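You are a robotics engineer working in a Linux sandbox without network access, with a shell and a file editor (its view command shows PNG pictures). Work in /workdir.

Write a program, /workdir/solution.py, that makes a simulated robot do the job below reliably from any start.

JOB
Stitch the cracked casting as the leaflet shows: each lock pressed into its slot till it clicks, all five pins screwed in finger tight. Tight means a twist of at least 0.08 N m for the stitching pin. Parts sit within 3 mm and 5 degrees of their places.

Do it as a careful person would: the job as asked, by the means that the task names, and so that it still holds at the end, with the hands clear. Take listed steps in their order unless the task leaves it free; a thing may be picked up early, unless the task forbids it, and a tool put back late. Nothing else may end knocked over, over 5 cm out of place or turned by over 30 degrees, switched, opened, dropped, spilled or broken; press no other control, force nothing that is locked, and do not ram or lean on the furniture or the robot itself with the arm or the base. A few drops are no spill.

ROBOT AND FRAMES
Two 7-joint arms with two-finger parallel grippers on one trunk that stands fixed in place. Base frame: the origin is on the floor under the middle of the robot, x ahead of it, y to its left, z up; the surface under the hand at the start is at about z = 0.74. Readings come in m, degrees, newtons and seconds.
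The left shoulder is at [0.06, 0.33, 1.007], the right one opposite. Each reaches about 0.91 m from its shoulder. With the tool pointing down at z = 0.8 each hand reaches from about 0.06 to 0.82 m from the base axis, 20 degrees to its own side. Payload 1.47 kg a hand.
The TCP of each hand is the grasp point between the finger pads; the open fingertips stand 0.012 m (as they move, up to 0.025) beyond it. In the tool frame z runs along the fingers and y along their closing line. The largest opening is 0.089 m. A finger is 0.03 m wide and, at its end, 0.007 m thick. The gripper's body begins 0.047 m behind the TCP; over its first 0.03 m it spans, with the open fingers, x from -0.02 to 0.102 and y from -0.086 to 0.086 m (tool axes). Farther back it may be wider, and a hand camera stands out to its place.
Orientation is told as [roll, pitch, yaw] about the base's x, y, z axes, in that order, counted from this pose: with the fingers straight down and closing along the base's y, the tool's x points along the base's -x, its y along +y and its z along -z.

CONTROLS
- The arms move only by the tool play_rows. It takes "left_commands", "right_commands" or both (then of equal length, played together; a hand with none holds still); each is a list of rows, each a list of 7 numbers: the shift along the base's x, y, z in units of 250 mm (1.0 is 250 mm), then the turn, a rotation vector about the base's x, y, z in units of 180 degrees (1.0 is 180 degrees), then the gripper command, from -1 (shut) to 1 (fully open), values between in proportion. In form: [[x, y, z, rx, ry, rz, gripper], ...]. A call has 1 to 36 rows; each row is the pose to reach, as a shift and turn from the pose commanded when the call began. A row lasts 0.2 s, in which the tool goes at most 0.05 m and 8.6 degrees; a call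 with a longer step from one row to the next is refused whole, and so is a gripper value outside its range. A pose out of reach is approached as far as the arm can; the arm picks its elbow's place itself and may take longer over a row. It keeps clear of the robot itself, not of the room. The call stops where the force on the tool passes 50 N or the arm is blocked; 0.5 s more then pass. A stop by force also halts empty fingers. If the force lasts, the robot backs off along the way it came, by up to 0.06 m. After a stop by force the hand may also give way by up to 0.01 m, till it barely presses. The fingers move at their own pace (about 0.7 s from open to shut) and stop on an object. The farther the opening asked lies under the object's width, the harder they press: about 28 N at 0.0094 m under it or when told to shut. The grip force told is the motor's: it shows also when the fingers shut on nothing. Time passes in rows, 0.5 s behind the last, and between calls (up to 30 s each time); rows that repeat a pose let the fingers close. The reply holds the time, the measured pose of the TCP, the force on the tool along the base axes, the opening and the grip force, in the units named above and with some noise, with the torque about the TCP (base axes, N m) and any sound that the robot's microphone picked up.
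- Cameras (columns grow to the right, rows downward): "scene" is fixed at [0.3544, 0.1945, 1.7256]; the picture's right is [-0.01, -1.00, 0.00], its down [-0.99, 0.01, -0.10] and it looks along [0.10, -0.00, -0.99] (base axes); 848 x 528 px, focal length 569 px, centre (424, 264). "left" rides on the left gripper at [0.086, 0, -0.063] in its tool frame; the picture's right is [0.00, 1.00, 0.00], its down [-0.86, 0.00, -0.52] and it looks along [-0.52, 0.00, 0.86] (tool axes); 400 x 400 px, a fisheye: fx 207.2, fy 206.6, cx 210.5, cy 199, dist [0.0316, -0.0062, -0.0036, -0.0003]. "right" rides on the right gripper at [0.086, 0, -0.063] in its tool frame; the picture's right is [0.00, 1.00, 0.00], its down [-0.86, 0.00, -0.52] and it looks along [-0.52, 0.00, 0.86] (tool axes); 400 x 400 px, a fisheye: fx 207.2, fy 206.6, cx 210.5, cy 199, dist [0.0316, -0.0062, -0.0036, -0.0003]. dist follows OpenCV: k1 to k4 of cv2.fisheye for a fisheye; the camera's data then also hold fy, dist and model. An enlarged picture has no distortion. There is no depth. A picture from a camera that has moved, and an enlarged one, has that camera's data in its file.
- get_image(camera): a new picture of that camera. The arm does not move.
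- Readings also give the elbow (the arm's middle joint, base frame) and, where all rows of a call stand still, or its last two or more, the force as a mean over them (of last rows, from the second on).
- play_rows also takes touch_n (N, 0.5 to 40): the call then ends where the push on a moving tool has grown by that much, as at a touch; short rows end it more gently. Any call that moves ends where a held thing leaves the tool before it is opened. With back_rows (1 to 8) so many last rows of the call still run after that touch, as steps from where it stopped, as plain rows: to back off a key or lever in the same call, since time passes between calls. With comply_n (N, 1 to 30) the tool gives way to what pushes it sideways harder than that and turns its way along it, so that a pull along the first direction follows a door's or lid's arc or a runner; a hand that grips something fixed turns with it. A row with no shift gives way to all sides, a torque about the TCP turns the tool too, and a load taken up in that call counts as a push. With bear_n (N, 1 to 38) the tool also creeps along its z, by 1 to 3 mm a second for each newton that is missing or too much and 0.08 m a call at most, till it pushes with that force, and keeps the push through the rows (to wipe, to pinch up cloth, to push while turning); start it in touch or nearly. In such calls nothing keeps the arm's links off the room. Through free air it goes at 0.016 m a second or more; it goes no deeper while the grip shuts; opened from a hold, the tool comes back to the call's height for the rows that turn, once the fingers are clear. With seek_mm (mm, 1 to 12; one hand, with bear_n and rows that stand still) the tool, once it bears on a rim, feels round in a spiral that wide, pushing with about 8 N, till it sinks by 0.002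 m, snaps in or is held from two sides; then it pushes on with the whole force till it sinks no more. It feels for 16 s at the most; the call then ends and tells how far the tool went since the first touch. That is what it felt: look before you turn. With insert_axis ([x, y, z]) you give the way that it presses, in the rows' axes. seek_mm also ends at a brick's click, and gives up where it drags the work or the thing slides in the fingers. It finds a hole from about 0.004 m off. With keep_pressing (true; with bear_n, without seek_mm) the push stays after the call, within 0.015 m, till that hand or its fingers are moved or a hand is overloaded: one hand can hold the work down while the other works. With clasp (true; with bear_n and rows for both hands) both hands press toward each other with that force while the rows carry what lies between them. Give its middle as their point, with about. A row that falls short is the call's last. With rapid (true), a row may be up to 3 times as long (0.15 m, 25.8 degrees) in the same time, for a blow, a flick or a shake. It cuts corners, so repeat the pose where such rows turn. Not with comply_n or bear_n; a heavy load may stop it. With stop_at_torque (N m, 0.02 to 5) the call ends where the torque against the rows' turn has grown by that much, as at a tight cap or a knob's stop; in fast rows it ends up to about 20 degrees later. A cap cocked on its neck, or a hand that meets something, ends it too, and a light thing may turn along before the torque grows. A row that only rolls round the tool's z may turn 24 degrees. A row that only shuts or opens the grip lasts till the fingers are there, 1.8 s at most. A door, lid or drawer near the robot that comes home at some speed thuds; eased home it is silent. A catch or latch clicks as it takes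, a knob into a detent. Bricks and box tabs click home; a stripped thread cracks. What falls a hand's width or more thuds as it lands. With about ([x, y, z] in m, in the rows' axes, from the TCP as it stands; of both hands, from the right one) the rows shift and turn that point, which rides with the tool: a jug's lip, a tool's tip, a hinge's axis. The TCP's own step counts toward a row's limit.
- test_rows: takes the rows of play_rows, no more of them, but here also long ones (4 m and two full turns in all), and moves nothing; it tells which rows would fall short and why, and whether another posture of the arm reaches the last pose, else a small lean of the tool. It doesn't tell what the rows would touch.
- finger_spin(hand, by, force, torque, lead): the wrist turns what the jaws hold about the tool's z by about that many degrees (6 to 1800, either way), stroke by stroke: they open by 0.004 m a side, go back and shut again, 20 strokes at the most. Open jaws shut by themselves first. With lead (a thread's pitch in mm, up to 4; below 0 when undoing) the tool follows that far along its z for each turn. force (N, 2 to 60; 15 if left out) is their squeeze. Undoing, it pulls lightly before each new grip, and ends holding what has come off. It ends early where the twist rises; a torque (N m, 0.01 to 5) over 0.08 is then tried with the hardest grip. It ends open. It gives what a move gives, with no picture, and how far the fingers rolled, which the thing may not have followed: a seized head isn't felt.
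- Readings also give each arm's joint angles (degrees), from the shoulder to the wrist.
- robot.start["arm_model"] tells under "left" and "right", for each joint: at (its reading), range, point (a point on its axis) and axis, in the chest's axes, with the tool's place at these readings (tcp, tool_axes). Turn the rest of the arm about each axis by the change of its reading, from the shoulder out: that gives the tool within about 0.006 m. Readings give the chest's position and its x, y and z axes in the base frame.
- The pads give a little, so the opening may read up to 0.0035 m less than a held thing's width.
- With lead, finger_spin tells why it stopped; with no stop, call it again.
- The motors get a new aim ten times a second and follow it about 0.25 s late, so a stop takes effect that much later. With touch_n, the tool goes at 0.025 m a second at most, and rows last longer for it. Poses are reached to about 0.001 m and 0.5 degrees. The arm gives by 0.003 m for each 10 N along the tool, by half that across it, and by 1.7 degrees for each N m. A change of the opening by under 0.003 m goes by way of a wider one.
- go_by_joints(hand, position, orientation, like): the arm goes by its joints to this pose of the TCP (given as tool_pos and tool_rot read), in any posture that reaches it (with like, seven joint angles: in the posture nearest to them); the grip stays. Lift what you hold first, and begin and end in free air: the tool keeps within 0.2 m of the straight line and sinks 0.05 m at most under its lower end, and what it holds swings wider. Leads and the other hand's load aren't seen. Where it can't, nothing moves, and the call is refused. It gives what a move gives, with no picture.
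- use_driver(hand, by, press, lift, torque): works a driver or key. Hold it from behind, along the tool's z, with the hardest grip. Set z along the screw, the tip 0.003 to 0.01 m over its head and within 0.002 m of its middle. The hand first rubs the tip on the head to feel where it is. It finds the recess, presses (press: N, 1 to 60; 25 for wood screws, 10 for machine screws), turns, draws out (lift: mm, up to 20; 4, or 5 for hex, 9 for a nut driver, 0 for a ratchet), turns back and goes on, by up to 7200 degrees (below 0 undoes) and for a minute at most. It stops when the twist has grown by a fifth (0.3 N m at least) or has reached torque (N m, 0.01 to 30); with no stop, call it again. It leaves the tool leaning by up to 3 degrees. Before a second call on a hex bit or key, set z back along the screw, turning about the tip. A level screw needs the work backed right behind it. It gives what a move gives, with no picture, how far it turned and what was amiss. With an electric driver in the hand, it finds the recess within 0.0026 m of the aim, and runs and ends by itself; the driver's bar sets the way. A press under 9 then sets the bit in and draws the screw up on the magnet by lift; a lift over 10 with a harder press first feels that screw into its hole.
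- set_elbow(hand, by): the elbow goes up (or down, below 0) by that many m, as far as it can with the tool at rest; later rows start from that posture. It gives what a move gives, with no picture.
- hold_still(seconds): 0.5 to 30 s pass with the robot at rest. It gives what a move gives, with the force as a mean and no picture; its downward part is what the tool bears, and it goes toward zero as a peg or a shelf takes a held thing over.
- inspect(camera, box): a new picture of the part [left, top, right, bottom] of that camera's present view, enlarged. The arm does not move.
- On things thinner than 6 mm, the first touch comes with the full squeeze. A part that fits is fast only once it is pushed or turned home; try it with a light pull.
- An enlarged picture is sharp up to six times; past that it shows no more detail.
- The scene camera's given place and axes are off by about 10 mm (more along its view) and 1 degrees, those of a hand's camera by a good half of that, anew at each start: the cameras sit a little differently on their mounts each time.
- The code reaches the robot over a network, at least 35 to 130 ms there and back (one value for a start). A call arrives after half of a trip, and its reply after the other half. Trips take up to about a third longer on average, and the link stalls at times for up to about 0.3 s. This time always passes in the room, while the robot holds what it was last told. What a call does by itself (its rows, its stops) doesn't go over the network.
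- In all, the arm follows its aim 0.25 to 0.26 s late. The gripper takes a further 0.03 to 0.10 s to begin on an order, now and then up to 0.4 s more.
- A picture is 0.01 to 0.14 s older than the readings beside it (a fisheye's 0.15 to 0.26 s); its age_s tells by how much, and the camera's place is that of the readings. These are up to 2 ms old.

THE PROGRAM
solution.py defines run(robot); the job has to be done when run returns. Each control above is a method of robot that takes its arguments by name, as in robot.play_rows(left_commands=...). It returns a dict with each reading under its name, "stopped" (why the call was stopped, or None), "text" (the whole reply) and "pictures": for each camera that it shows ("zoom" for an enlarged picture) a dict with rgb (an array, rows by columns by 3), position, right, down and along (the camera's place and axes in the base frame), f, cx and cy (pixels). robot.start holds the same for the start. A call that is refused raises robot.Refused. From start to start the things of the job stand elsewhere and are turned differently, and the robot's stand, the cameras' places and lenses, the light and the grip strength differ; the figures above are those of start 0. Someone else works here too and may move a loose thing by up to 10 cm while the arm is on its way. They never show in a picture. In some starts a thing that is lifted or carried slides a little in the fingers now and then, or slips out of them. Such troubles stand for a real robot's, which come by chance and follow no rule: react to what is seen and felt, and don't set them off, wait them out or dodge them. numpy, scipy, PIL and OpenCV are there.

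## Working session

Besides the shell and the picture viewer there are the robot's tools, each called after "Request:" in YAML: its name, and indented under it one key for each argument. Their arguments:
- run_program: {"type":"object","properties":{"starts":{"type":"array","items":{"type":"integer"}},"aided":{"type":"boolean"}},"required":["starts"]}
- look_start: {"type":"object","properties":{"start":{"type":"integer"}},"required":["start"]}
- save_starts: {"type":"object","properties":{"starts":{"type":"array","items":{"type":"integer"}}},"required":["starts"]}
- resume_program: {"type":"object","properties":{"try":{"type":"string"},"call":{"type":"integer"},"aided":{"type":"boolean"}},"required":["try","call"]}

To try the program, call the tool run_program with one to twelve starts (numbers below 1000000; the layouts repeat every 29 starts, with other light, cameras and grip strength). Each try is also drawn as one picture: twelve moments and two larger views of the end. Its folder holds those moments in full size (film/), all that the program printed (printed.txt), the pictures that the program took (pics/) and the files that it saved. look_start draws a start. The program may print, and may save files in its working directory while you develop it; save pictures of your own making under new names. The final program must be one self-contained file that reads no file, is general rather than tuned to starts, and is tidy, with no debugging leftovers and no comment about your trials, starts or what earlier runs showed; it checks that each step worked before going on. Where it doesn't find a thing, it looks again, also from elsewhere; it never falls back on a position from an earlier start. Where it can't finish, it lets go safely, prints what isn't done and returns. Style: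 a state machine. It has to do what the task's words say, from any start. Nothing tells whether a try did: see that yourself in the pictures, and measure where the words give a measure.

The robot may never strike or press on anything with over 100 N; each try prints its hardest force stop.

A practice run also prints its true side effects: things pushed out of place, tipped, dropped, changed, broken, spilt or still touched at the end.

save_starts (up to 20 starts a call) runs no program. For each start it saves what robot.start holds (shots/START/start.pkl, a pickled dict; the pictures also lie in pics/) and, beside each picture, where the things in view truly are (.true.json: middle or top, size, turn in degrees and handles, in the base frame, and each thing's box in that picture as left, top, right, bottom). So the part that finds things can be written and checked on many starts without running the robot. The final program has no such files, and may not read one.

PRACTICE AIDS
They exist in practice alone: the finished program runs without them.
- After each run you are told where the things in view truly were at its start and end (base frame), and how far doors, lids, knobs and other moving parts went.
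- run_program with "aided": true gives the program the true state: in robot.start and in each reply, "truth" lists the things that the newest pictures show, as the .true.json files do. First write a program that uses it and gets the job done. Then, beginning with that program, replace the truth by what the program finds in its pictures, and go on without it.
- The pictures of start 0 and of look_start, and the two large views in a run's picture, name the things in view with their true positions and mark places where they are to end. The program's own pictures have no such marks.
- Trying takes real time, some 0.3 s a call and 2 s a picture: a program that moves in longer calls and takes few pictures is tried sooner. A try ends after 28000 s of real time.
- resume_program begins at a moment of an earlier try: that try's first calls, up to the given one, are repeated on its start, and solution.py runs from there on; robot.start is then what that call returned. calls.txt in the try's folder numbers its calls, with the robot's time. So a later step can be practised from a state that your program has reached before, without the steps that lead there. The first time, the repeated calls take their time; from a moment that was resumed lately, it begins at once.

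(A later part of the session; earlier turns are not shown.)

```bash
cd /workdir; cat src/a_head.py src/b_geom.py src/g_hand.py
```

```text
"""Stitch a cracked casting: press in six locks, then screw in five pins finger tight.

Everything is found with the hand cameras, which are first calibrated on the casting.
Lengths are in metres and angles in degrees; a pose is a 4 x 4 matrix in the base frame.
"""
import math
from collections import Counter, namedtuple
from enum import Enum, auto
from functools import lru_cache
from itertools import compress, product

import cv2
import numpy as np
from scipy import ndimage
from scipy.optimize import least_squares
from scipy.spatial.transform import Rotation

TABLE = 0.74
SHOULDER = (0.06, 0.33, 1.007)
ARM_LENGTH, WRIST_BACK, WRIST_OFFSET = 0.649, 0.247, 0.076
ROLL_LIMIT = 165.0  # of the last joint
ROW_SHIFT, ROW_TURN, ROW_ROLL, ROWS_MAX = 0.043, 7.5, 23.0, 36
OPENING_MAX, FINGER_HALF_WIDTH = 0.089, 0.015
HOVER = 0.065  # how far over a grip the hand looks at a part

# The casting's frame lies in the middle of its top, with x along the slots.
CASTING_HEIGHT = 0.026
PLATE_HALF = (0.058, 0.130)
LUGS_HALF = (0.072, 0.105, 0.005)
SLOTS = ((7, -0.004, 0.063), (7, -0.002, 0.021), (5, -0.011, 0.105),  # lobes, x, y in the leaflet's order
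         (5, 0.011, -0.021), (3, 0.006, -0.063), (3, 0.004, -0.105))
HOLES = ((-0.007, 0.084), (-0.004, 0.042), (0.005, 0.0), (0.010, -0.042), (0.004, -0.084))
SLOT_RADIUS, SLOT_DEPTH = 0.0053, 0.009
HOLE_RADIUS, HOLE_MOUTH = 0.0048, 0.005  # a pin drops so far before its thread takes

LOBE_RADIUS, LOBE_PITCH, LOCK_HEIGHT = 0.005, 0.011, 0.016
PIN_TIP = 0.031  # from the middle of a pin's head to its tip
HEAD_HALF, HEAD_FLATS = 0.0075, 0.0125
THREAD_PITCH, THREAD_TRAVEL = 0.0015, 0.009
TIGHT_TORQUE = 0.15  # N m: well over the 0.08 asked for, and still within what fingers pass on
TROUBLES_MAX = 30

MAT_BLUE = 0.17  # (blue - red) / (blue + red) of the mat
RACK_HALF = (0.084, 0.040, 0.009)
LEAFLET_SLOPE, LEAFLET_FACE, LEAFLET_HALF_WIDTH = 65.0, 0.30, 0.21


# ---------------------------------------------------------------------------- geometry

UP = np.array([0.0, 0.0, 1.0])
TOOL_DOWN = np.diag([-1.0, 1.0, -1.0])


def turn(vector):
    """Rotation matrix of a rotation vector in degrees."""
    return Rotation.from_rotvec(vector, degrees=True).as_matrix()


def turn_between(start, end):
    """Rotation vector (base axes, degrees) that takes one pose's axes to another's."""
    return Rotation.from_matrix(end[:3, :3] @ start[:3, :3].T).as_rotvec(degrees=True)


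def pose(position, axes=np.eye(3)):
    result = np.eye(4)
    result[:3, :3], result[:3, 3] = axes, position
    return result


def inverse(frame):
    return pose(-frame[:3, 3] @ frame[:3, :3], frame[:3, :3].T)


def shifted(frame, shift):
    return pose(frame[:3, 3] + shift, frame[:3, :3])


def moved(frame, change):
    """The pose after a shift (change[:3]) and a turn (change[3:]) in base axes."""
    return pose(frame[:3, 3] + change[:3], turn(change[3:6]) @ frame[:3, :3])


def nudged(frame, change):
    """The pose after a shift (change[:3]) and a turn (change[3:]) in its own axes."""
    return frame @ pose(change[:3], turn(change[3:6]))


def apply(frame, points):
    return np.asarray(points) @ frame[:3, :3].T + frame[:3, 3]


def unit(vector):
    return vector / np.maximum(np.linalg.norm(vector, axis=-1, keepdims=True), 1e-12)


def distance(a, b):
    """Distance between the origins of two poses."""
    return float(np.linalg.norm(a[:3, 3] - b[:3, 3]))


def heading(vector):
    return math.degrees(math.atan2(vector[1], vector[0]))


def wrap(angle, period=360.0):
    return (angle + period / 2) % period - period / 2


def angle_between(a, b):
    return math.degrees(math.acos(np.clip(unit(a) @ unit(b), -1, 1)))


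def tool_axes(yaw, pitch=0.0, bank=0.0):
    """Tool axes. A pitch above 0 lifts the camera's side; the bank is the slope of the closing line."""
    return Rotation.from_euler("yxz", [pitch, bank, yaw], degrees=True).as_matrix() @ TOOL_DOWN


def tool_yaw(tool):
    return heading(tool[:3, 1]) - 90.0


def tool_lean(tool):
    return angle_between(tool[:3, 2], -UP)


def ring(radius, z, count=24, x=0.0, phase=0.0):
    a = np.radians(phase + np.arange(count) * 360.0 / count)
    return np.c_[x + radius * np.cos(a), radius * np.sin(a), np.full(count, z)]


def corners(xs, ys, zs):
    return np.array(list(product(xs, ys, zs)), float)


def grid(radius, step):
    """Level offsets that fill a disc."""
    steps = np.arange(-int(radius / step), int(radius / step) + 1) * step
    offsets = corners(steps, steps, [0.0])
    return offsets[np.linalg.norm(offsets, axis=1) <= radius]


class Box(namedtuple("Box", "frame half")):
    def distances(self, points):
        """Distance of each point from the box, below 0 inside it."""
        beyond = np.abs((points - self.frame[:3, 3]) @ self.frame[:3, :3]) - self.half
        return np.linalg.norm(np.maximum(beyond, 0), axis=-1) + np.minimum(beyond.max(-1), 0)

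    @property
    def top(self):
        return self.frame[2, 3] + np.abs(self.frame[2, :3]) @ self.half

    def spans(self, points, margin=0.0):
        """Whether each point lies over or under this level box."""
        return np.all(np.abs((points - self.frame[:3, 3]) @ self.frame[:3, :2]) < np.add(self.half[:2], margin), -1)


# ---------------------------------------------------------------------------- shapes

def fingertip(opening):
    """How far the fingertips stand beyond the TCP."""
    return float(np.interp(opening, [0, 0.03, 0.045, 0.06, 0.075, 0.089],
                           [0.0245, 0.0243, 0.023, 0.0208, 0.0168, 0.012]))


def taper(front, back, spacing):
    """Points on the skin of a block between two rectangles, each given as (xs, ys, z)."""
    ends = np.array([corners(xs, ys, [z]).reshape(2, 2, 3) for xs, ys, z in (front, back)])
    for axis in range(3):
        count = math.ceil(np.linalg.norm(np.diff(ends, axis=axis), axis=-1).max() / spacing) + 1
        ends = np.linspace(ends.take(0, axis), ends.take(1, axis), count, axis=axis)
    skin = np.ones(ends.shape[:3], bool)
    skin[1:-1, 1:-1, 1:-1] = False
    return ends[skin]


@lru_cache(maxsize=None)
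def gripper_pieces(opening_mm):
    """The gripper as convex pieces (tool axes): those of the fingers, and those behind them."""
    inner, tip = opening_mm / 2000, fingertip(opening_mm / 1000)
    knuckle_y = np.interp(opening_mm, [0, 12, 30, 60, 89], [0.052, 0.057, 0.065, 0.077, 0.086])
    knuckle_z = np.interp(opening_mm, [0, 12, 30, 60, 89], [-0.032, -0.035, -0.042, -0.051, -0.064])
    pad, plate, link = (-FINGER_HALF_WIDTH, FINGER_HALF_WIDTH), (-0.011, 0.011), (-0.014, 0.014)
    finger = [taper((pad, (inner, inner + 0.007), tip), (pad, (inner, inner + 0.007), tip - 0.045), 0.004),
              taper((plate, (inner + 0.007, inner + 0.014), tip - 0.011),
                    (plate, (inner + 0.007, inner + 0.014), tip - 0.045), 0.007)]
    linkage = [taper((link, (inner + 0.002, inner + 0.020), tip - 0.036),
                     (link, (min(inner, 0.03), knuckle_y), knuckle_z), 0.009),
               taper((link, (0.03, knuckle_y), knuckle_z), (link, (0.03, 0.05), -0.095), 0.012)]
    body = [taper(((-0.025, 0.025), (-0.05, 0.05), -0.044), ((-0.038, 0.038), (-0.047, 0.047), -0.145), 0.013),
            taper(((-0.058, -0.03), (-0.022, 0.022), -0.076), ((-0.058, -0.03), (-0.022, 0.022), -0.12), 0.013),
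            taper(((0.073, 0.098), (-0.014, 0.014), -0.063), ((0.06, 0.108), (-0.014, 0.014), -0.09), 0.012),
            taper(((-0.045, 0.045), (-0.045, 0.045), -0.145), ((-0.06, 0.06), (-0.06, 0.06), -0.30), 0.03)]
    return finger + [p * [1, -1, 1] for p in finger], body + linkage + [p * [1, -1, 1] for p in linkage]


class Shape:
    """A kind of part: its convex pieces, the rim of its bright top if any, and the ways it can come to rest."""

    def __init__(self, name, pieces, top_rim, upright, toppled):
        self.name, self.pieces, self.top_rim = name, pieces, top_rim
        self.colour = "steel" if name == "pin" else "gold"
        self.skin = np.vstack(pieces)
        self.upright = upright
        self.rests = upright + toppled
        low, high = self.skin.min(0), self.skin.max(0)
        self.middle, self.half = (low + high) / 2, (high - low) / 2
        self.foot, self.radius = np.array([0, 0, low[2]]), float(np.linalg.norm(self.half))

    def rest_height(self, axes):
        """Height of the origin over the surface that the part rests on."""
        return -float((self.skin @ axes[2]).min())

    def box(self, frame):
        return Box(frame @ pose(self.middle), self.half)


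def lobe_places(lobes):
    return (np.arange(lobes) - (lobes - 1) / 2) * LOBE_PITCH


def lobed_rim(lobes, radius, centre):
    """Points on the level rim of a row of lobes, beside their outward directions."""
    around, rim = ring(1.0, 0.0, 36), []
    for i, offset in enumerate(lobe_places(lobes)):
        ends = ((i == 0) & (around[:, 0] < 0.5)) | ((i == lobes - 1) & (around[:, 0] > -0.5))
        outward = around[(np.abs(around[:, 1]) > 0.62) | ends]
        rim.append(np.c_[np.add(centre, [offset, 0, 0]) + radius * outward, outward])
    return np.vstack(rim)


def lock_shape(name, lobes):
    """A lock, with its origin in its middle and x along it."""
    xs, top = lobe_places(lobes), LOCK_HEIGHT / 2
    pieces = [np.vstack([ring(0.94 * LOBE_RADIUS, -top, 20, x), ring(LOBE_RADIUS, top, 20, x)]) for x in xs]
    pieces.append(corners(xs[[0, -1]], (-0.002, 0.002), (-top, top)))
    upright = [turn([0, 0, yaw]) for yaw in range(0, 180, 10)]
    toppled = [axes @ turn([90, 0, 0]) for axes in upright]
    return Shape(name, pieces, lobed_rim(lobes, LOBE_RADIUS, [0, 0, top]), upright, toppled)


def pin_shape():
    """A pin, with its origin in the middle of its head, z towards its top and y across two flats."""
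    corner = HEAD_FLATS / math.sqrt(3)
    profiles = ([(0.004, 0.0), (0.0044, 0.001), (0.005, 0.0187), (0.0029, 0.0203)], [(0.0029, 0.02), (0.0029, 0.024)])
    pieces = [np.vstack([ring(radius, z - PIN_TIP, 20) for radius, z in profile]) for profile in profiles]
    pieces.append(np.vstack([ring(corner, -HEAD_HALF, 6), ring(corner, HEAD_HALF, 6)]))
    toppled = [turn([0, 0, yaw]) @ turn([lean, 0, 0])
               for lean, step in ((30, 30), (58, 20), (85, 15)) for yaw in range(0, 360, step)]
    return Shape("pin", pieces, None, [np.eye(3)], toppled)


LOCKS = {7: lock_shape("long lock", 7), 5: lock_shape("medium lock", 5), 3: lock_shape("short lock", 3)}
PIN = pin_shape()


class Seat(namedtuple("Seat", "name shape x y")):
    """A slot or a hole of the casting."""

    @property
    def rim(self):
        lobes, radius = (1, HOLE_RADIUS) if self.shape is PIN else (len(self.shape.pieces) - 1, SLOT_RADIUS)
        return lobed_rim(lobes, radius, [self.x, self.y, 0])

    @property
    def depth(self):
        """How deep a part goes in before it has to be pressed or screwed."""
        return HOLE_MOUTH if self.shape is PIN else SLOT_DEPTH

    @property
    def home_depth(self):
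        return self.depth + THREAD_TRAVEL * (self.shape is PIN)

    def frame(self, casting, depth):
        """The pose of its part when that is so deep in it."""
        return casting @ pose([self.x, self.y, self.shape.rest_height(np.eye(3)) - depth])


SEATS = ([Seat(f"{LOCKS[lobes].name} {i % 2 + 1}", LOCKS[lobes], x, y) for i, (lobes, x, y) in enumerate(SLOTS)]
         + [Seat(f"pin {i + 1}", PIN, x, y) for i, (x, y) in enumerate(HOLES)])
RIMS = [seat.rim for seat in SEATS]


# ---------------------------------------------------------------------------- an arm

class Trouble(Exception):
    """A step did not work."""


def sweep(start, end, yaw_turn=None, step=ROW_SHIFT):
    """Poses, a row apart, on the straight way from start to end; yaw_turn tells which way round."""
    if yaw_turn is None:
        yaw_turn = wrap(tool_yaw(end) - tool_yaw(start))
    tilt = turn_between(start, pose(end[:3, 3], turn([0, 0, -yaw_turn]) @ end[:3, :3]))
    count = math.ceil(max(distance(start, end) / step, np.linalg.norm(tilt + UP * yaw_turn) / ROW_TURN, 1))
    return [pose(start[:3, 3] + share * (end - start)[:3, 3],
                 turn([0, 0, share * yaw_turn]) @ turn(share * tilt) @ start[:3, :3])
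            for share in np.arange(1, count + 1) / count]


def lifted(tool, by):
    """The pose drawn back by so much, as steeply as can be in the plane of the finger pads."""
    return shifted(tool, by * unit(UP - tool[2, 1] * tool[:3, 1]))


class Hand:
    """One arm with its gripper and its camera. Moves are counted from the measured pose, so errors do not add up."""

    def __init__(self, robot, side):
        self.robot, self.side, self.sign = robot, side, 1 if side == "left" else -1
        self.shoulder = np.array(SHOULDER) * [1, self.sign, 1]
        self.tool = self.opening = self.roll = None
        self.read(robot.start)
        self.asked, self.clicks = self.opening, 0
        self.wide_picture = robot.start["pictures"][side]
        self.lens = Lens(self.wide_picture, self.tool)

    def read(self, reply):
        axes = Rotation.from_euler("xyz", reply[self.side + "_tool_rot"], degrees=True).as_matrix()
        self.tool = pose(reply[self.side + "_tool_pos"], axes @ TOOL_DOWN)
        self.opening = reply[self.side + "_grip_width"]
        self.roll = self.sign * reply[self.side + "_joint angles"][6]  # grows with the tool's yaw

    def call(self, control, **arguments):
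        try:
            reply = getattr(self.robot, control)(**arguments)
        except self.robot.Refused as refusal:
            raise Trouble(f"{control} was refused: {refusal}") from refusal
        if self.side + "_tool_pos" in reply:
            self.read(reply)
        self.clicks += any(line.startswith("heard") and ("snap" in line or "click" in line)
                           for line in reply["text"].splitlines())
        return reply

    # What the arm can do

    def spare(self, tool):
        """How much farther the arm could stretch at this pose."""
        wrist = tool[:3, 3] - WRIST_BACK * tool[:3, 2] - self.shoulder
        along = wrist @ tool[:3, 2]
        return ARM_LENGTH - math.hypot(along, math.sqrt(max(wrist @ wrist - along ** 2, 0)) - WRIST_OFFSET)

    def pulled(self, tool, by):
        """The pose, drawn so far towards the shoulder on the level."""
        return shifted(tool, by * unit((self.shoulder - tool[:3, 3]) * [1, 1, 0]))

    def within_reach(self, tool, spare=0.015):
        for _ in range(4):
            tool = self.pulled(tool, max(spare - self.spare(tool), 0))
        return tool

    def bearing(self, tool):
        """The tool's yaw, counted from the direction in which the arm reaches."""
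        return tool_yaw(tool) - heading(tool[:3, 3] - WRIST_BACK * tool[:3, 2] - self.shoulder)

    def roll_at(self, tool):
        """About where the last joint stands at this pose."""
        return wrap(self.bearing(tool) - 180)

    def yaw_turns(self, goal):
        """The turns of the yaw that lead to a pose and that the last joint may allow, the safest first."""
        short = wrap(tool_yaw(goal) - tool_yaw(self.tool))
        roll = self.roll + short + wrap(self.bearing(goal) - self.bearing(self.tool) - short)
        ways = sorted((abs(roll + extra), short + extra) for extra in (-360, 0, 360))
        return [yaw_turn for end, yaw_turn in ways if end < 205]

    def rows(self, poses):
        rows, last = [], np.zeros(3)
        for tool in poses:
            short = turn_between(self.tool, tool)
            last = min(short, short - 360 * unit(short), key=lambda vector: np.linalg.norm(vector - last))
            rows.append([*((tool - self.tool)[:3, 3] / 0.25).tolist(), *(last / 180).tolist(),
                         float(np.clip(2 * self.asked / OPENING_MAX - 1, -1, 1))])
        return {self.side + "_commands": rows}

    def can_follow(self, poses):
        few = poses[::-math.ceil(len(poses) / 18)][::-1]
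        return "every row is in reach" in self.call("test_rows", **self.rows(few))["text"]

    # Moves

    def follow(self, poses, **options):
        """Play these poses, one a row. Tells why it stopped short, or None."""
        calls = math.ceil(len(poses) / ROWS_MAX)
        for part in np.array_split(np.array(poses), calls):
            reply = self.call("play_rows", **self.rows(part), **options)
            if reply["stopped"] or "out of reach" in reply["text"]:
                return reply["stopped"] or "out of reach"
        return None

    def move(self, goal, step=ROW_SHIFT, **options):
        return self.follow(sweep(self.tool, goal, step=step), **options)

    def shift(self, vector, step=ROW_SHIFT, **options):
        return self.move(shifted(self.tool, vector), step, **options)

    def grip(self, opening):
        self.asked = opening
        self.follow([self.tool])

    def twist(self, angle, sink=0.0, **options):
        """Roll the upright tool about its own axis, sinking as it goes."""
        count = math.ceil(abs(angle) / ROW_ROLL)
        return self.follow([moved(self.tool, share * np.array([0, 0, -sink, 0, 0, angle]))
                            for share in np.arange(1, count + 1) / count], **options)

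    def settle(self, goal, point, tolerance):
        """Work the tool into a pose till this point (tool axes) is so near its place on the level."""
        for attempt in range(8):
            miss, off = apply(goal, point) - apply(self.tool, point), turn_between(self.tool, goal)
            slack = 1 + 0.12 * attempt
            if math.hypot(*miss[:2]) < slack * tolerance and abs(miss[2]) < 0.0015 and np.abs(off).max() < 0.5 * slack:
                return
            change = np.r_[(goal - self.tool)[:3, 3], off]
            self.move(moved(self.tool, change * (0.7 if attempt else 1.0)), 0.01)

    # Pictures

    def steady(self):
        for _ in range(4):
            before = self.tool
            self.call("hold_still", seconds=0.5)
            if distance(before, self.tool) < 0.0004:
                return

    def look(self, point=None, radius=0.0):
        """A wide view, or an enlarged one of so much round a point. The arm should be steady."""
        if point is None:
            picture = self.call("get_image", camera=self.side)["pictures"][self.side]
        else:
            wide = View(self.wide_picture, self.lens, self.tool, self.opening)
            size = np.array(self.wide_picture["rgb"].shape[1::-1])
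            half = int(np.clip(radius * wide.scale(point), 25, 100))
            column, row = np.clip(wide.project(point), half, size - half).astype(int).tolist()
            box = [column - half, row - half, column + half, row + half]
            picture = self.call("inspect", camera=self.side, box=box)["pictures"]["zoom"]
        return View(picture, self.lens, self.tool, self.opening)
```

```bash
cd /workdir; cat src/h_plan.py
```

```text
# ---------------------------------------------------------------------------- planning

Way = namedtuple("Way", "across width line depth cost")
Grip = namedtuple("Grip", "cost hand part tool width opening held")
Place = namedtuple("Place", "cost tool seat frame")


@lru_cache(maxsize=None)
def gripper_points(opening_mm):
    """Points on the gripper's skin, with the extra room that each is to be given."""
    fingers, behind = map(np.vstack, gripper_pieces(opening_mm))
    return np.vstack([fingers, behind]), np.r_[np.zeros(len(fingers)), np.full(len(behind), 0.004)]


def gap(points, boxes, extra=0.0):
    """The least distance of these points from the table and the boxes, up to 0.02."""
    extra = np.broadcast_to(extra, len(points))
    least = min(0.02, (points[:, 2] - extra).min() - TABLE)
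    for box in boxes:
        low = points[:, 2] < box.top + 0.024
        if low.any():
            least = min(least, (box.distances(points[low]) - extra[low]).min())
    return least


def gripper_gap(tool, opening, boxes):
    points, extra = gripper_points(round(1000 * opening))
    return gap(apply(tool, points), boxes, extra)


def over_floor(tool, opening, floor):
    """The pose, lifted if need be till the fingers clear a surface at this height."""
    lowest = apply(tool, corners((-FINGER_HALF_WIDTH, FINGER_HALF_WIDTH),
                                 (-opening / 2 - 0.007, opening / 2 + 0.007), [fingertip(opening)]))[:, 2].min()
    return shifted(tool, UP * max(floor + 0.0018 - lowest, 0))


def reach_cost(hand, tool, lift=HOVER):
    """What it costs to work at a pose and to leave it again; infinite if the arm cannot."""
    spare = min(hand.spare(tool), hand.spare(lifted(tool, lift)) + 0.004)
    if spare < 0.008 or tool_lean(tool) > 62:
        return math.inf
    return 150 * max(0.025 - spare, 0) + max(abs(hand.roll_at(tool)) - 135, 0) / 5


def room_cost(tool, openings, boxes):
    """What the lack of room round the gripper costs; infinite if it would touch."""
    if min(gripper_gap(tool, opening, boxes) for opening in openings) < 0.001:
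        return math.inf
    return 700 * max(0.0055 - gripper_gap(shifted(tool, UP * 0.004), max(openings), boxes), 0)


def routes(hand, goal):
    """Ways to a pose: straight, then ever higher and ever closer to the robot."""
    for height, pull in ((0, 0), (0.845, 0), (0.87, 0), (0.91, 0), (0.88, 0.07), (0.93, 0.14), (1.0, 0.2)):
        up, over = [hand.within_reach(shifted(tool, UP * (height - tool[2, 3])), 0.004) if tool[2, 3] < height else tool
                    for tool in (hand.tool, goal)]
        stations = [hand.tool, up, hand.pulled(up, pull), hand.pulled(over, pull), over, goal]
        for yaw_turn in hand.yaw_turns(goal):
            legs = [sweep(start, end, yaw_turn * (i == 2)) for i, (start, end) in enumerate(zip(stations, stations[1:]))
                    if i == 2 or distance(start, end) > 0.0005]
            yield [tool for leg in legs for tool in leg + leg[-1:]][:-1]


def plan_route(hand, goal, opening, boxes, load=None, then=()):
    """A clear way to a pose, after which the arm can go on to the poses then. load holds points in tool axes."""
    def room(tool):
        gripper = min(gripper_gap(tool, width, boxes) for width in {opening, round(hand.opening, 3)})
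        return gripper if load is None else min(gripper, gap(apply(tool, load), boxes))

    needed, tests = min(0.012, room(hand.tool) - 0.001, room(goal) - 0.001), 0
    for route in routes(hand, goal):
        between = [shifted(b, (a - b)[:3, 3] / 2) for a, b in zip([hand.tool] + route, route)]
        if tests < 6 and all(hand.spare(tool) > 0 for tool in route) and all(
                room(tool) >= needed for tool in route + between):
            tests += 1
            if hand.can_follow(route + list(then)):
                return route
    raise Trouble(f"the {hand.side} hand has no clear way to {goal[:3, 3].round(3)}")


def ways_to_grip(part):
    """The directions in which the fingers can close on a part, each with the line along which they meet it."""
    x, y, z = part.frame[:3, :3].T
    if part.shape is not PIN:
        line = z * LOCK_HEIGHT / 2
        ways = [Way(y, 2 * LOBE_RADIUS, line, -0.003, 0), Way(z, LOCK_HEIGHT, y * LOBE_RADIUS, 0.002, 1),
                Way(x, 2 * part.shape.half[0], line, 0.002, 3)]
    elif z[2] > 0.98:
        ways = [Way(turn(z * spin) @ y, HEAD_FLATS, z * HEAD_HALF, 0.0035, 0) for spin in (0, 60, 120)]
    else:
        ways = [Way(unit(np.cross(UP, z)), 1.1 * HEAD_FLATS, z * HEAD_HALF, 0.0035, 0)]
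    return [way._replace(across=side * way.across) for way in ways if abs(way.across[2]) < 0.6 for side in (1, -1)]


def failure_cost(tool, failed):
    """Poses near those that failed before cost more."""
    return 5 * sum(distance(tool, other) < 0.02 and np.linalg.norm(turn_between(tool, other)) < 15 for other in failed)


def grip_styles(part):
    """Each way to grip with each pitch, bank, offset along the pads and play of the fingers, the plainest first."""
    lean = round(angle_between(part.frame[:3, 2], UP))
    pitches = {0, 12, -12, 24, -24, 35, -35, 45, 55} | ({lean, -lean} if 5 < lean < 50 else set())
    styles = product(ways_to_grip(part), pitches, (0, 10, -10, 20, -20), (0, 0.006, -0.006, 0.011, -0.011), (0.016, 0.008))
    return sorted(((way.cost + abs(pitch) / 12 + abs(bank) / 3 + 150 * abs(offset) + 1.2 * (play < 0.01),
                    way, pitch, bank, offset, play) for way, pitch, bank, offset, play in styles),
                  key=lambda style: style[0])


def make_grip(hand, part, cost, way, pitch, bank, offset, play):
    """The grip of this style; None if it is out of reach or holds too little of the part."""
    middle, floor = part.frame[:3, 3], part.frame[2, 3] - part.shape.rest_height(part.frame[:3, :3])
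    yaw, opening = heading(way.across) - 90, min(way.width + play, OPENING_MAX)
    axes = tool_axes(yaw, pitch, math.degrees(math.asin(way.across[2])) + bank)
    tool = pose(middle - axes @ [offset, 0, fingertip(way.width) - way.depth], axes)
    if hand.spare(tool) < 0:
        return None
    tool = over_floor(over_floor(tool, opening, floor), way.width, floor)
    line = apply(inverse(tool), middle + np.linspace(-1, 1, 33)[:, None] * way.line)
    on_pad = (np.abs(line[:, 0]) < FINGER_HALF_WIDTH) & (line[:, 2] < fingertip(way.width))
    overlap = 2 * np.linalg.norm(way.line) * on_pad.mean()
    if overlap < 0.004:
        return None
    cost += (reach_cost(hand, tool) + 500 * max(way.depth + 0.0075 - overlap, 0)
             + abs(hand.roll_at(tool) - hand.roll) / 150 + 2 * distance(tool, hand.tool))
    squared = pose(middle, turn(bank * turn([0, 0, yaw])[:, 0]) @ part.frame[:3, :3])
    return Grip(cost, hand, part, tool, way.width, opening, inverse(tool) @ squared)


def upright_poses(shape, frame, spins):
    """The part's poses at this place, turned about the vertical and, for a lock, also either way up."""
    flips = (0,) if shape is PIN else (0, 180)
    return [frame @ pose(np.zeros(3), turn([0, 0, spin]) @ turn([flip, 0, 0])) for spin, flip in product(spins, flips)]


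def straightened(shape, held):
    """A part's pose in the tool, set along the tool's axis if it is that within what can be seen."""
    axis = np.sign(held[2, 2]) * UP
    if angle_between(held[:3, 2], axis) > 1.5:
        return held
    axes = turn(np.degrees(np.cross(held[:3, 2], axis))) @ held[:3, :3]
    return pose(apply(held, shape.foot) - axes @ shape.foot, axes)


def ready_to_screw(held):
    """Whether a pin held like this lies on the tool's axis."""
    return angle_between(held[:3, 2], -UP) < 0.5 and math.hypot(*held[:2, 3]) < 0.0018


def seat_places(bench, grip, seats):
    """Tool poses that put the part into one of these seats."""
    shape, hand = grip.part.shape, grip.hand
    for seat in seats:
        spins = range(0, 360, 20) if shape is PIN else (0, 180)
        for frame in upright_poses(shape, seat.frame(bench.casting, seat.depth), spins):
            exact = frame @ inverse(grip.held)
            tool = over_floor(exact, grip.width + 0.008, bench.casting[2, 3])
            cost = reach_cost(hand, tool, 0.04) + 300 * distance(tool, exact)
            if shape is PIN:
                cost += 10 * (np.linalg.norm(frame[:3, 3] - hand.shoulder) - 0.4)
                cost += max(60 - hand.roll_at(tool), 0) / 100 if ready_to_screw(grip.held) else 3
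            if seat.depth - distance(tool, exact) > 0.0035:
                yield Place(cost + abs(hand.roll_at(tool) - hand.roll_at(grip.tool)) / 150, tool, seat, frame)


def free_spots(bench, lead, part):
    """Places on the mat with room all round, which the leading arm reaches with ease."""
    points = apply(bench.mat.frame, grid(0.5, 0.03))
    points = points[bench.mat.spans(points, -0.06)]
    room = np.min([box.distances(points + UP * 0.005) for box in bench.obstacles([part])], 0)
    if bench.leaflet is not None:
        room = np.minimum(room, bench.leaflet_box().distances(points + UP * 0.005) - 0.05)
    easy = np.array([lead.spare(pose(point + UP * 0.1, TOOL_DOWN)) > 0.05 for point in points])
    return points[easy & (room >= min(0.075, room[easy].max(initial=0) - 0.01))]


def mat_places(grip, spots):
    """Tool poses that set the part down on a free spot: upright, or failing that as it lay."""
    shape, hand, lay = grip.part.shape, grip.hand, grip.part.frame[:3, :3]
    for spot in sorted(spots, key=lambda spot: np.linalg.norm(spot - grip.tool[:3, 3])
                       + np.linalg.norm(spot - hand.shoulder))[:6]:
        standing = pose(spot + UP * shape.rest_height(np.eye(3)))
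        choices = [(10, frame) for frame in upright_poses(shape, standing, range(0, 360, 30))]
        if abs(lay[2, 2]) < 0.9:
            choices += [(18, pose(spot + UP * shape.rest_height(lay), turn([0, 0, spin]) @ lay))
                        for spin in range(0, 360, 30)]
        for cost, frame in choices:
            exact = frame @ inverse(grip.held)
            tool = over_floor(exact, grip.width + 0.008, TABLE)
            if distance(tool, exact) < (0.001 if shape is PIN else 0.012):
                yield Place(cost + 3 * (shape is PIN) + reach_cost(hand, tool) + 300 * distance(tool, exact)
                            + abs(hand.roll_at(tool) - hand.roll_at(grip.tool)) / 150, tool, None, frame)


def best_place(places, grip, boxes, failed=()):
    best = None
    for place in sorted(places, key=lambda place: place.cost):
        if place.cost >= (math.inf if best is None else best.cost):
            break
        cost = place.cost + room_cost(place.tool, (grip.width, min(grip.width + 0.008, OPENING_MAX)), boxes)
        cost += failure_cost(place.tool, failed)
        if cost < (math.inf if best is None else best.cost):
            best = place._replace(cost=cost)
    return best


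def plan_place(bench, grip, seats, spots, failed=()):
    """Where a part in this grip is best put: into a seat if that can be done, else on the mat."""
    boxes = bench.obstacles([grip.part])
    place = best_place(seat_places(bench, grip, seats), grip, boxes, failed)
    if place is None or place.cost > 14:
        place = best_place([*mat_places(grip, spots), *filter(None, [place])], grip, boxes, failed)
    return place


def plan_grip(bench, hand, part, seats, spots, failed, bound=math.inf):
    """The cheapest grip on a part, counting where it can be put; None if all cost more than bound."""
    boxes, best, onward = bench.obstacles([part]), None, {}
    for style in grip_styles(part):
        if style[0] >= bound:
            break
        grip = make_grip(hand, part, *style)
        if grip is None:
            continue
        kind = (grip.width, *grip.held[:3, 2].round(1), *grip.held[:3, 3].round(3))
        if grip.cost + onward.get(kind, 0) >= bound:
            continue
        cost = grip.cost + room_cost(grip.tool, (grip.width, grip.opening), boxes) + failure_cost(grip.tool, failed)
        if cost < bound:
            if kind not in onward:
                place = plan_place(bench, grip, seats, spots)
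                onward[kind] = math.inf if place is None else place.cost
            if cost + onward[kind] < bound:
                bound = cost + onward[kind]
                best = grip._replace(cost=bound)
    return best


def plan_upright(bench, hand, seat, yaws, height, opening, roll=None):
    """The best pose, of these yaws, with the tool upright over a seat and its fingertips at this height."""
    position = apply(bench.casting, [seat.x, seat.y, 0]) * [1, 1, 0] + UP * (height + fingertip(opening))
    boxes, roll = bench.obstacles([seat]), hand.roll if roll is None else roll
    tools = [pose(position, tool_axes(yaw)) for yaw in yaws]
    costs = [reach_cost(hand, tool, 0.04) + room_cost(tool, [opening], boxes) + abs(hand.roll_at(tool) - roll) / 60
             for tool in tools]
    return tools[np.argmin(costs)] if min(costs) < math.inf else None
```

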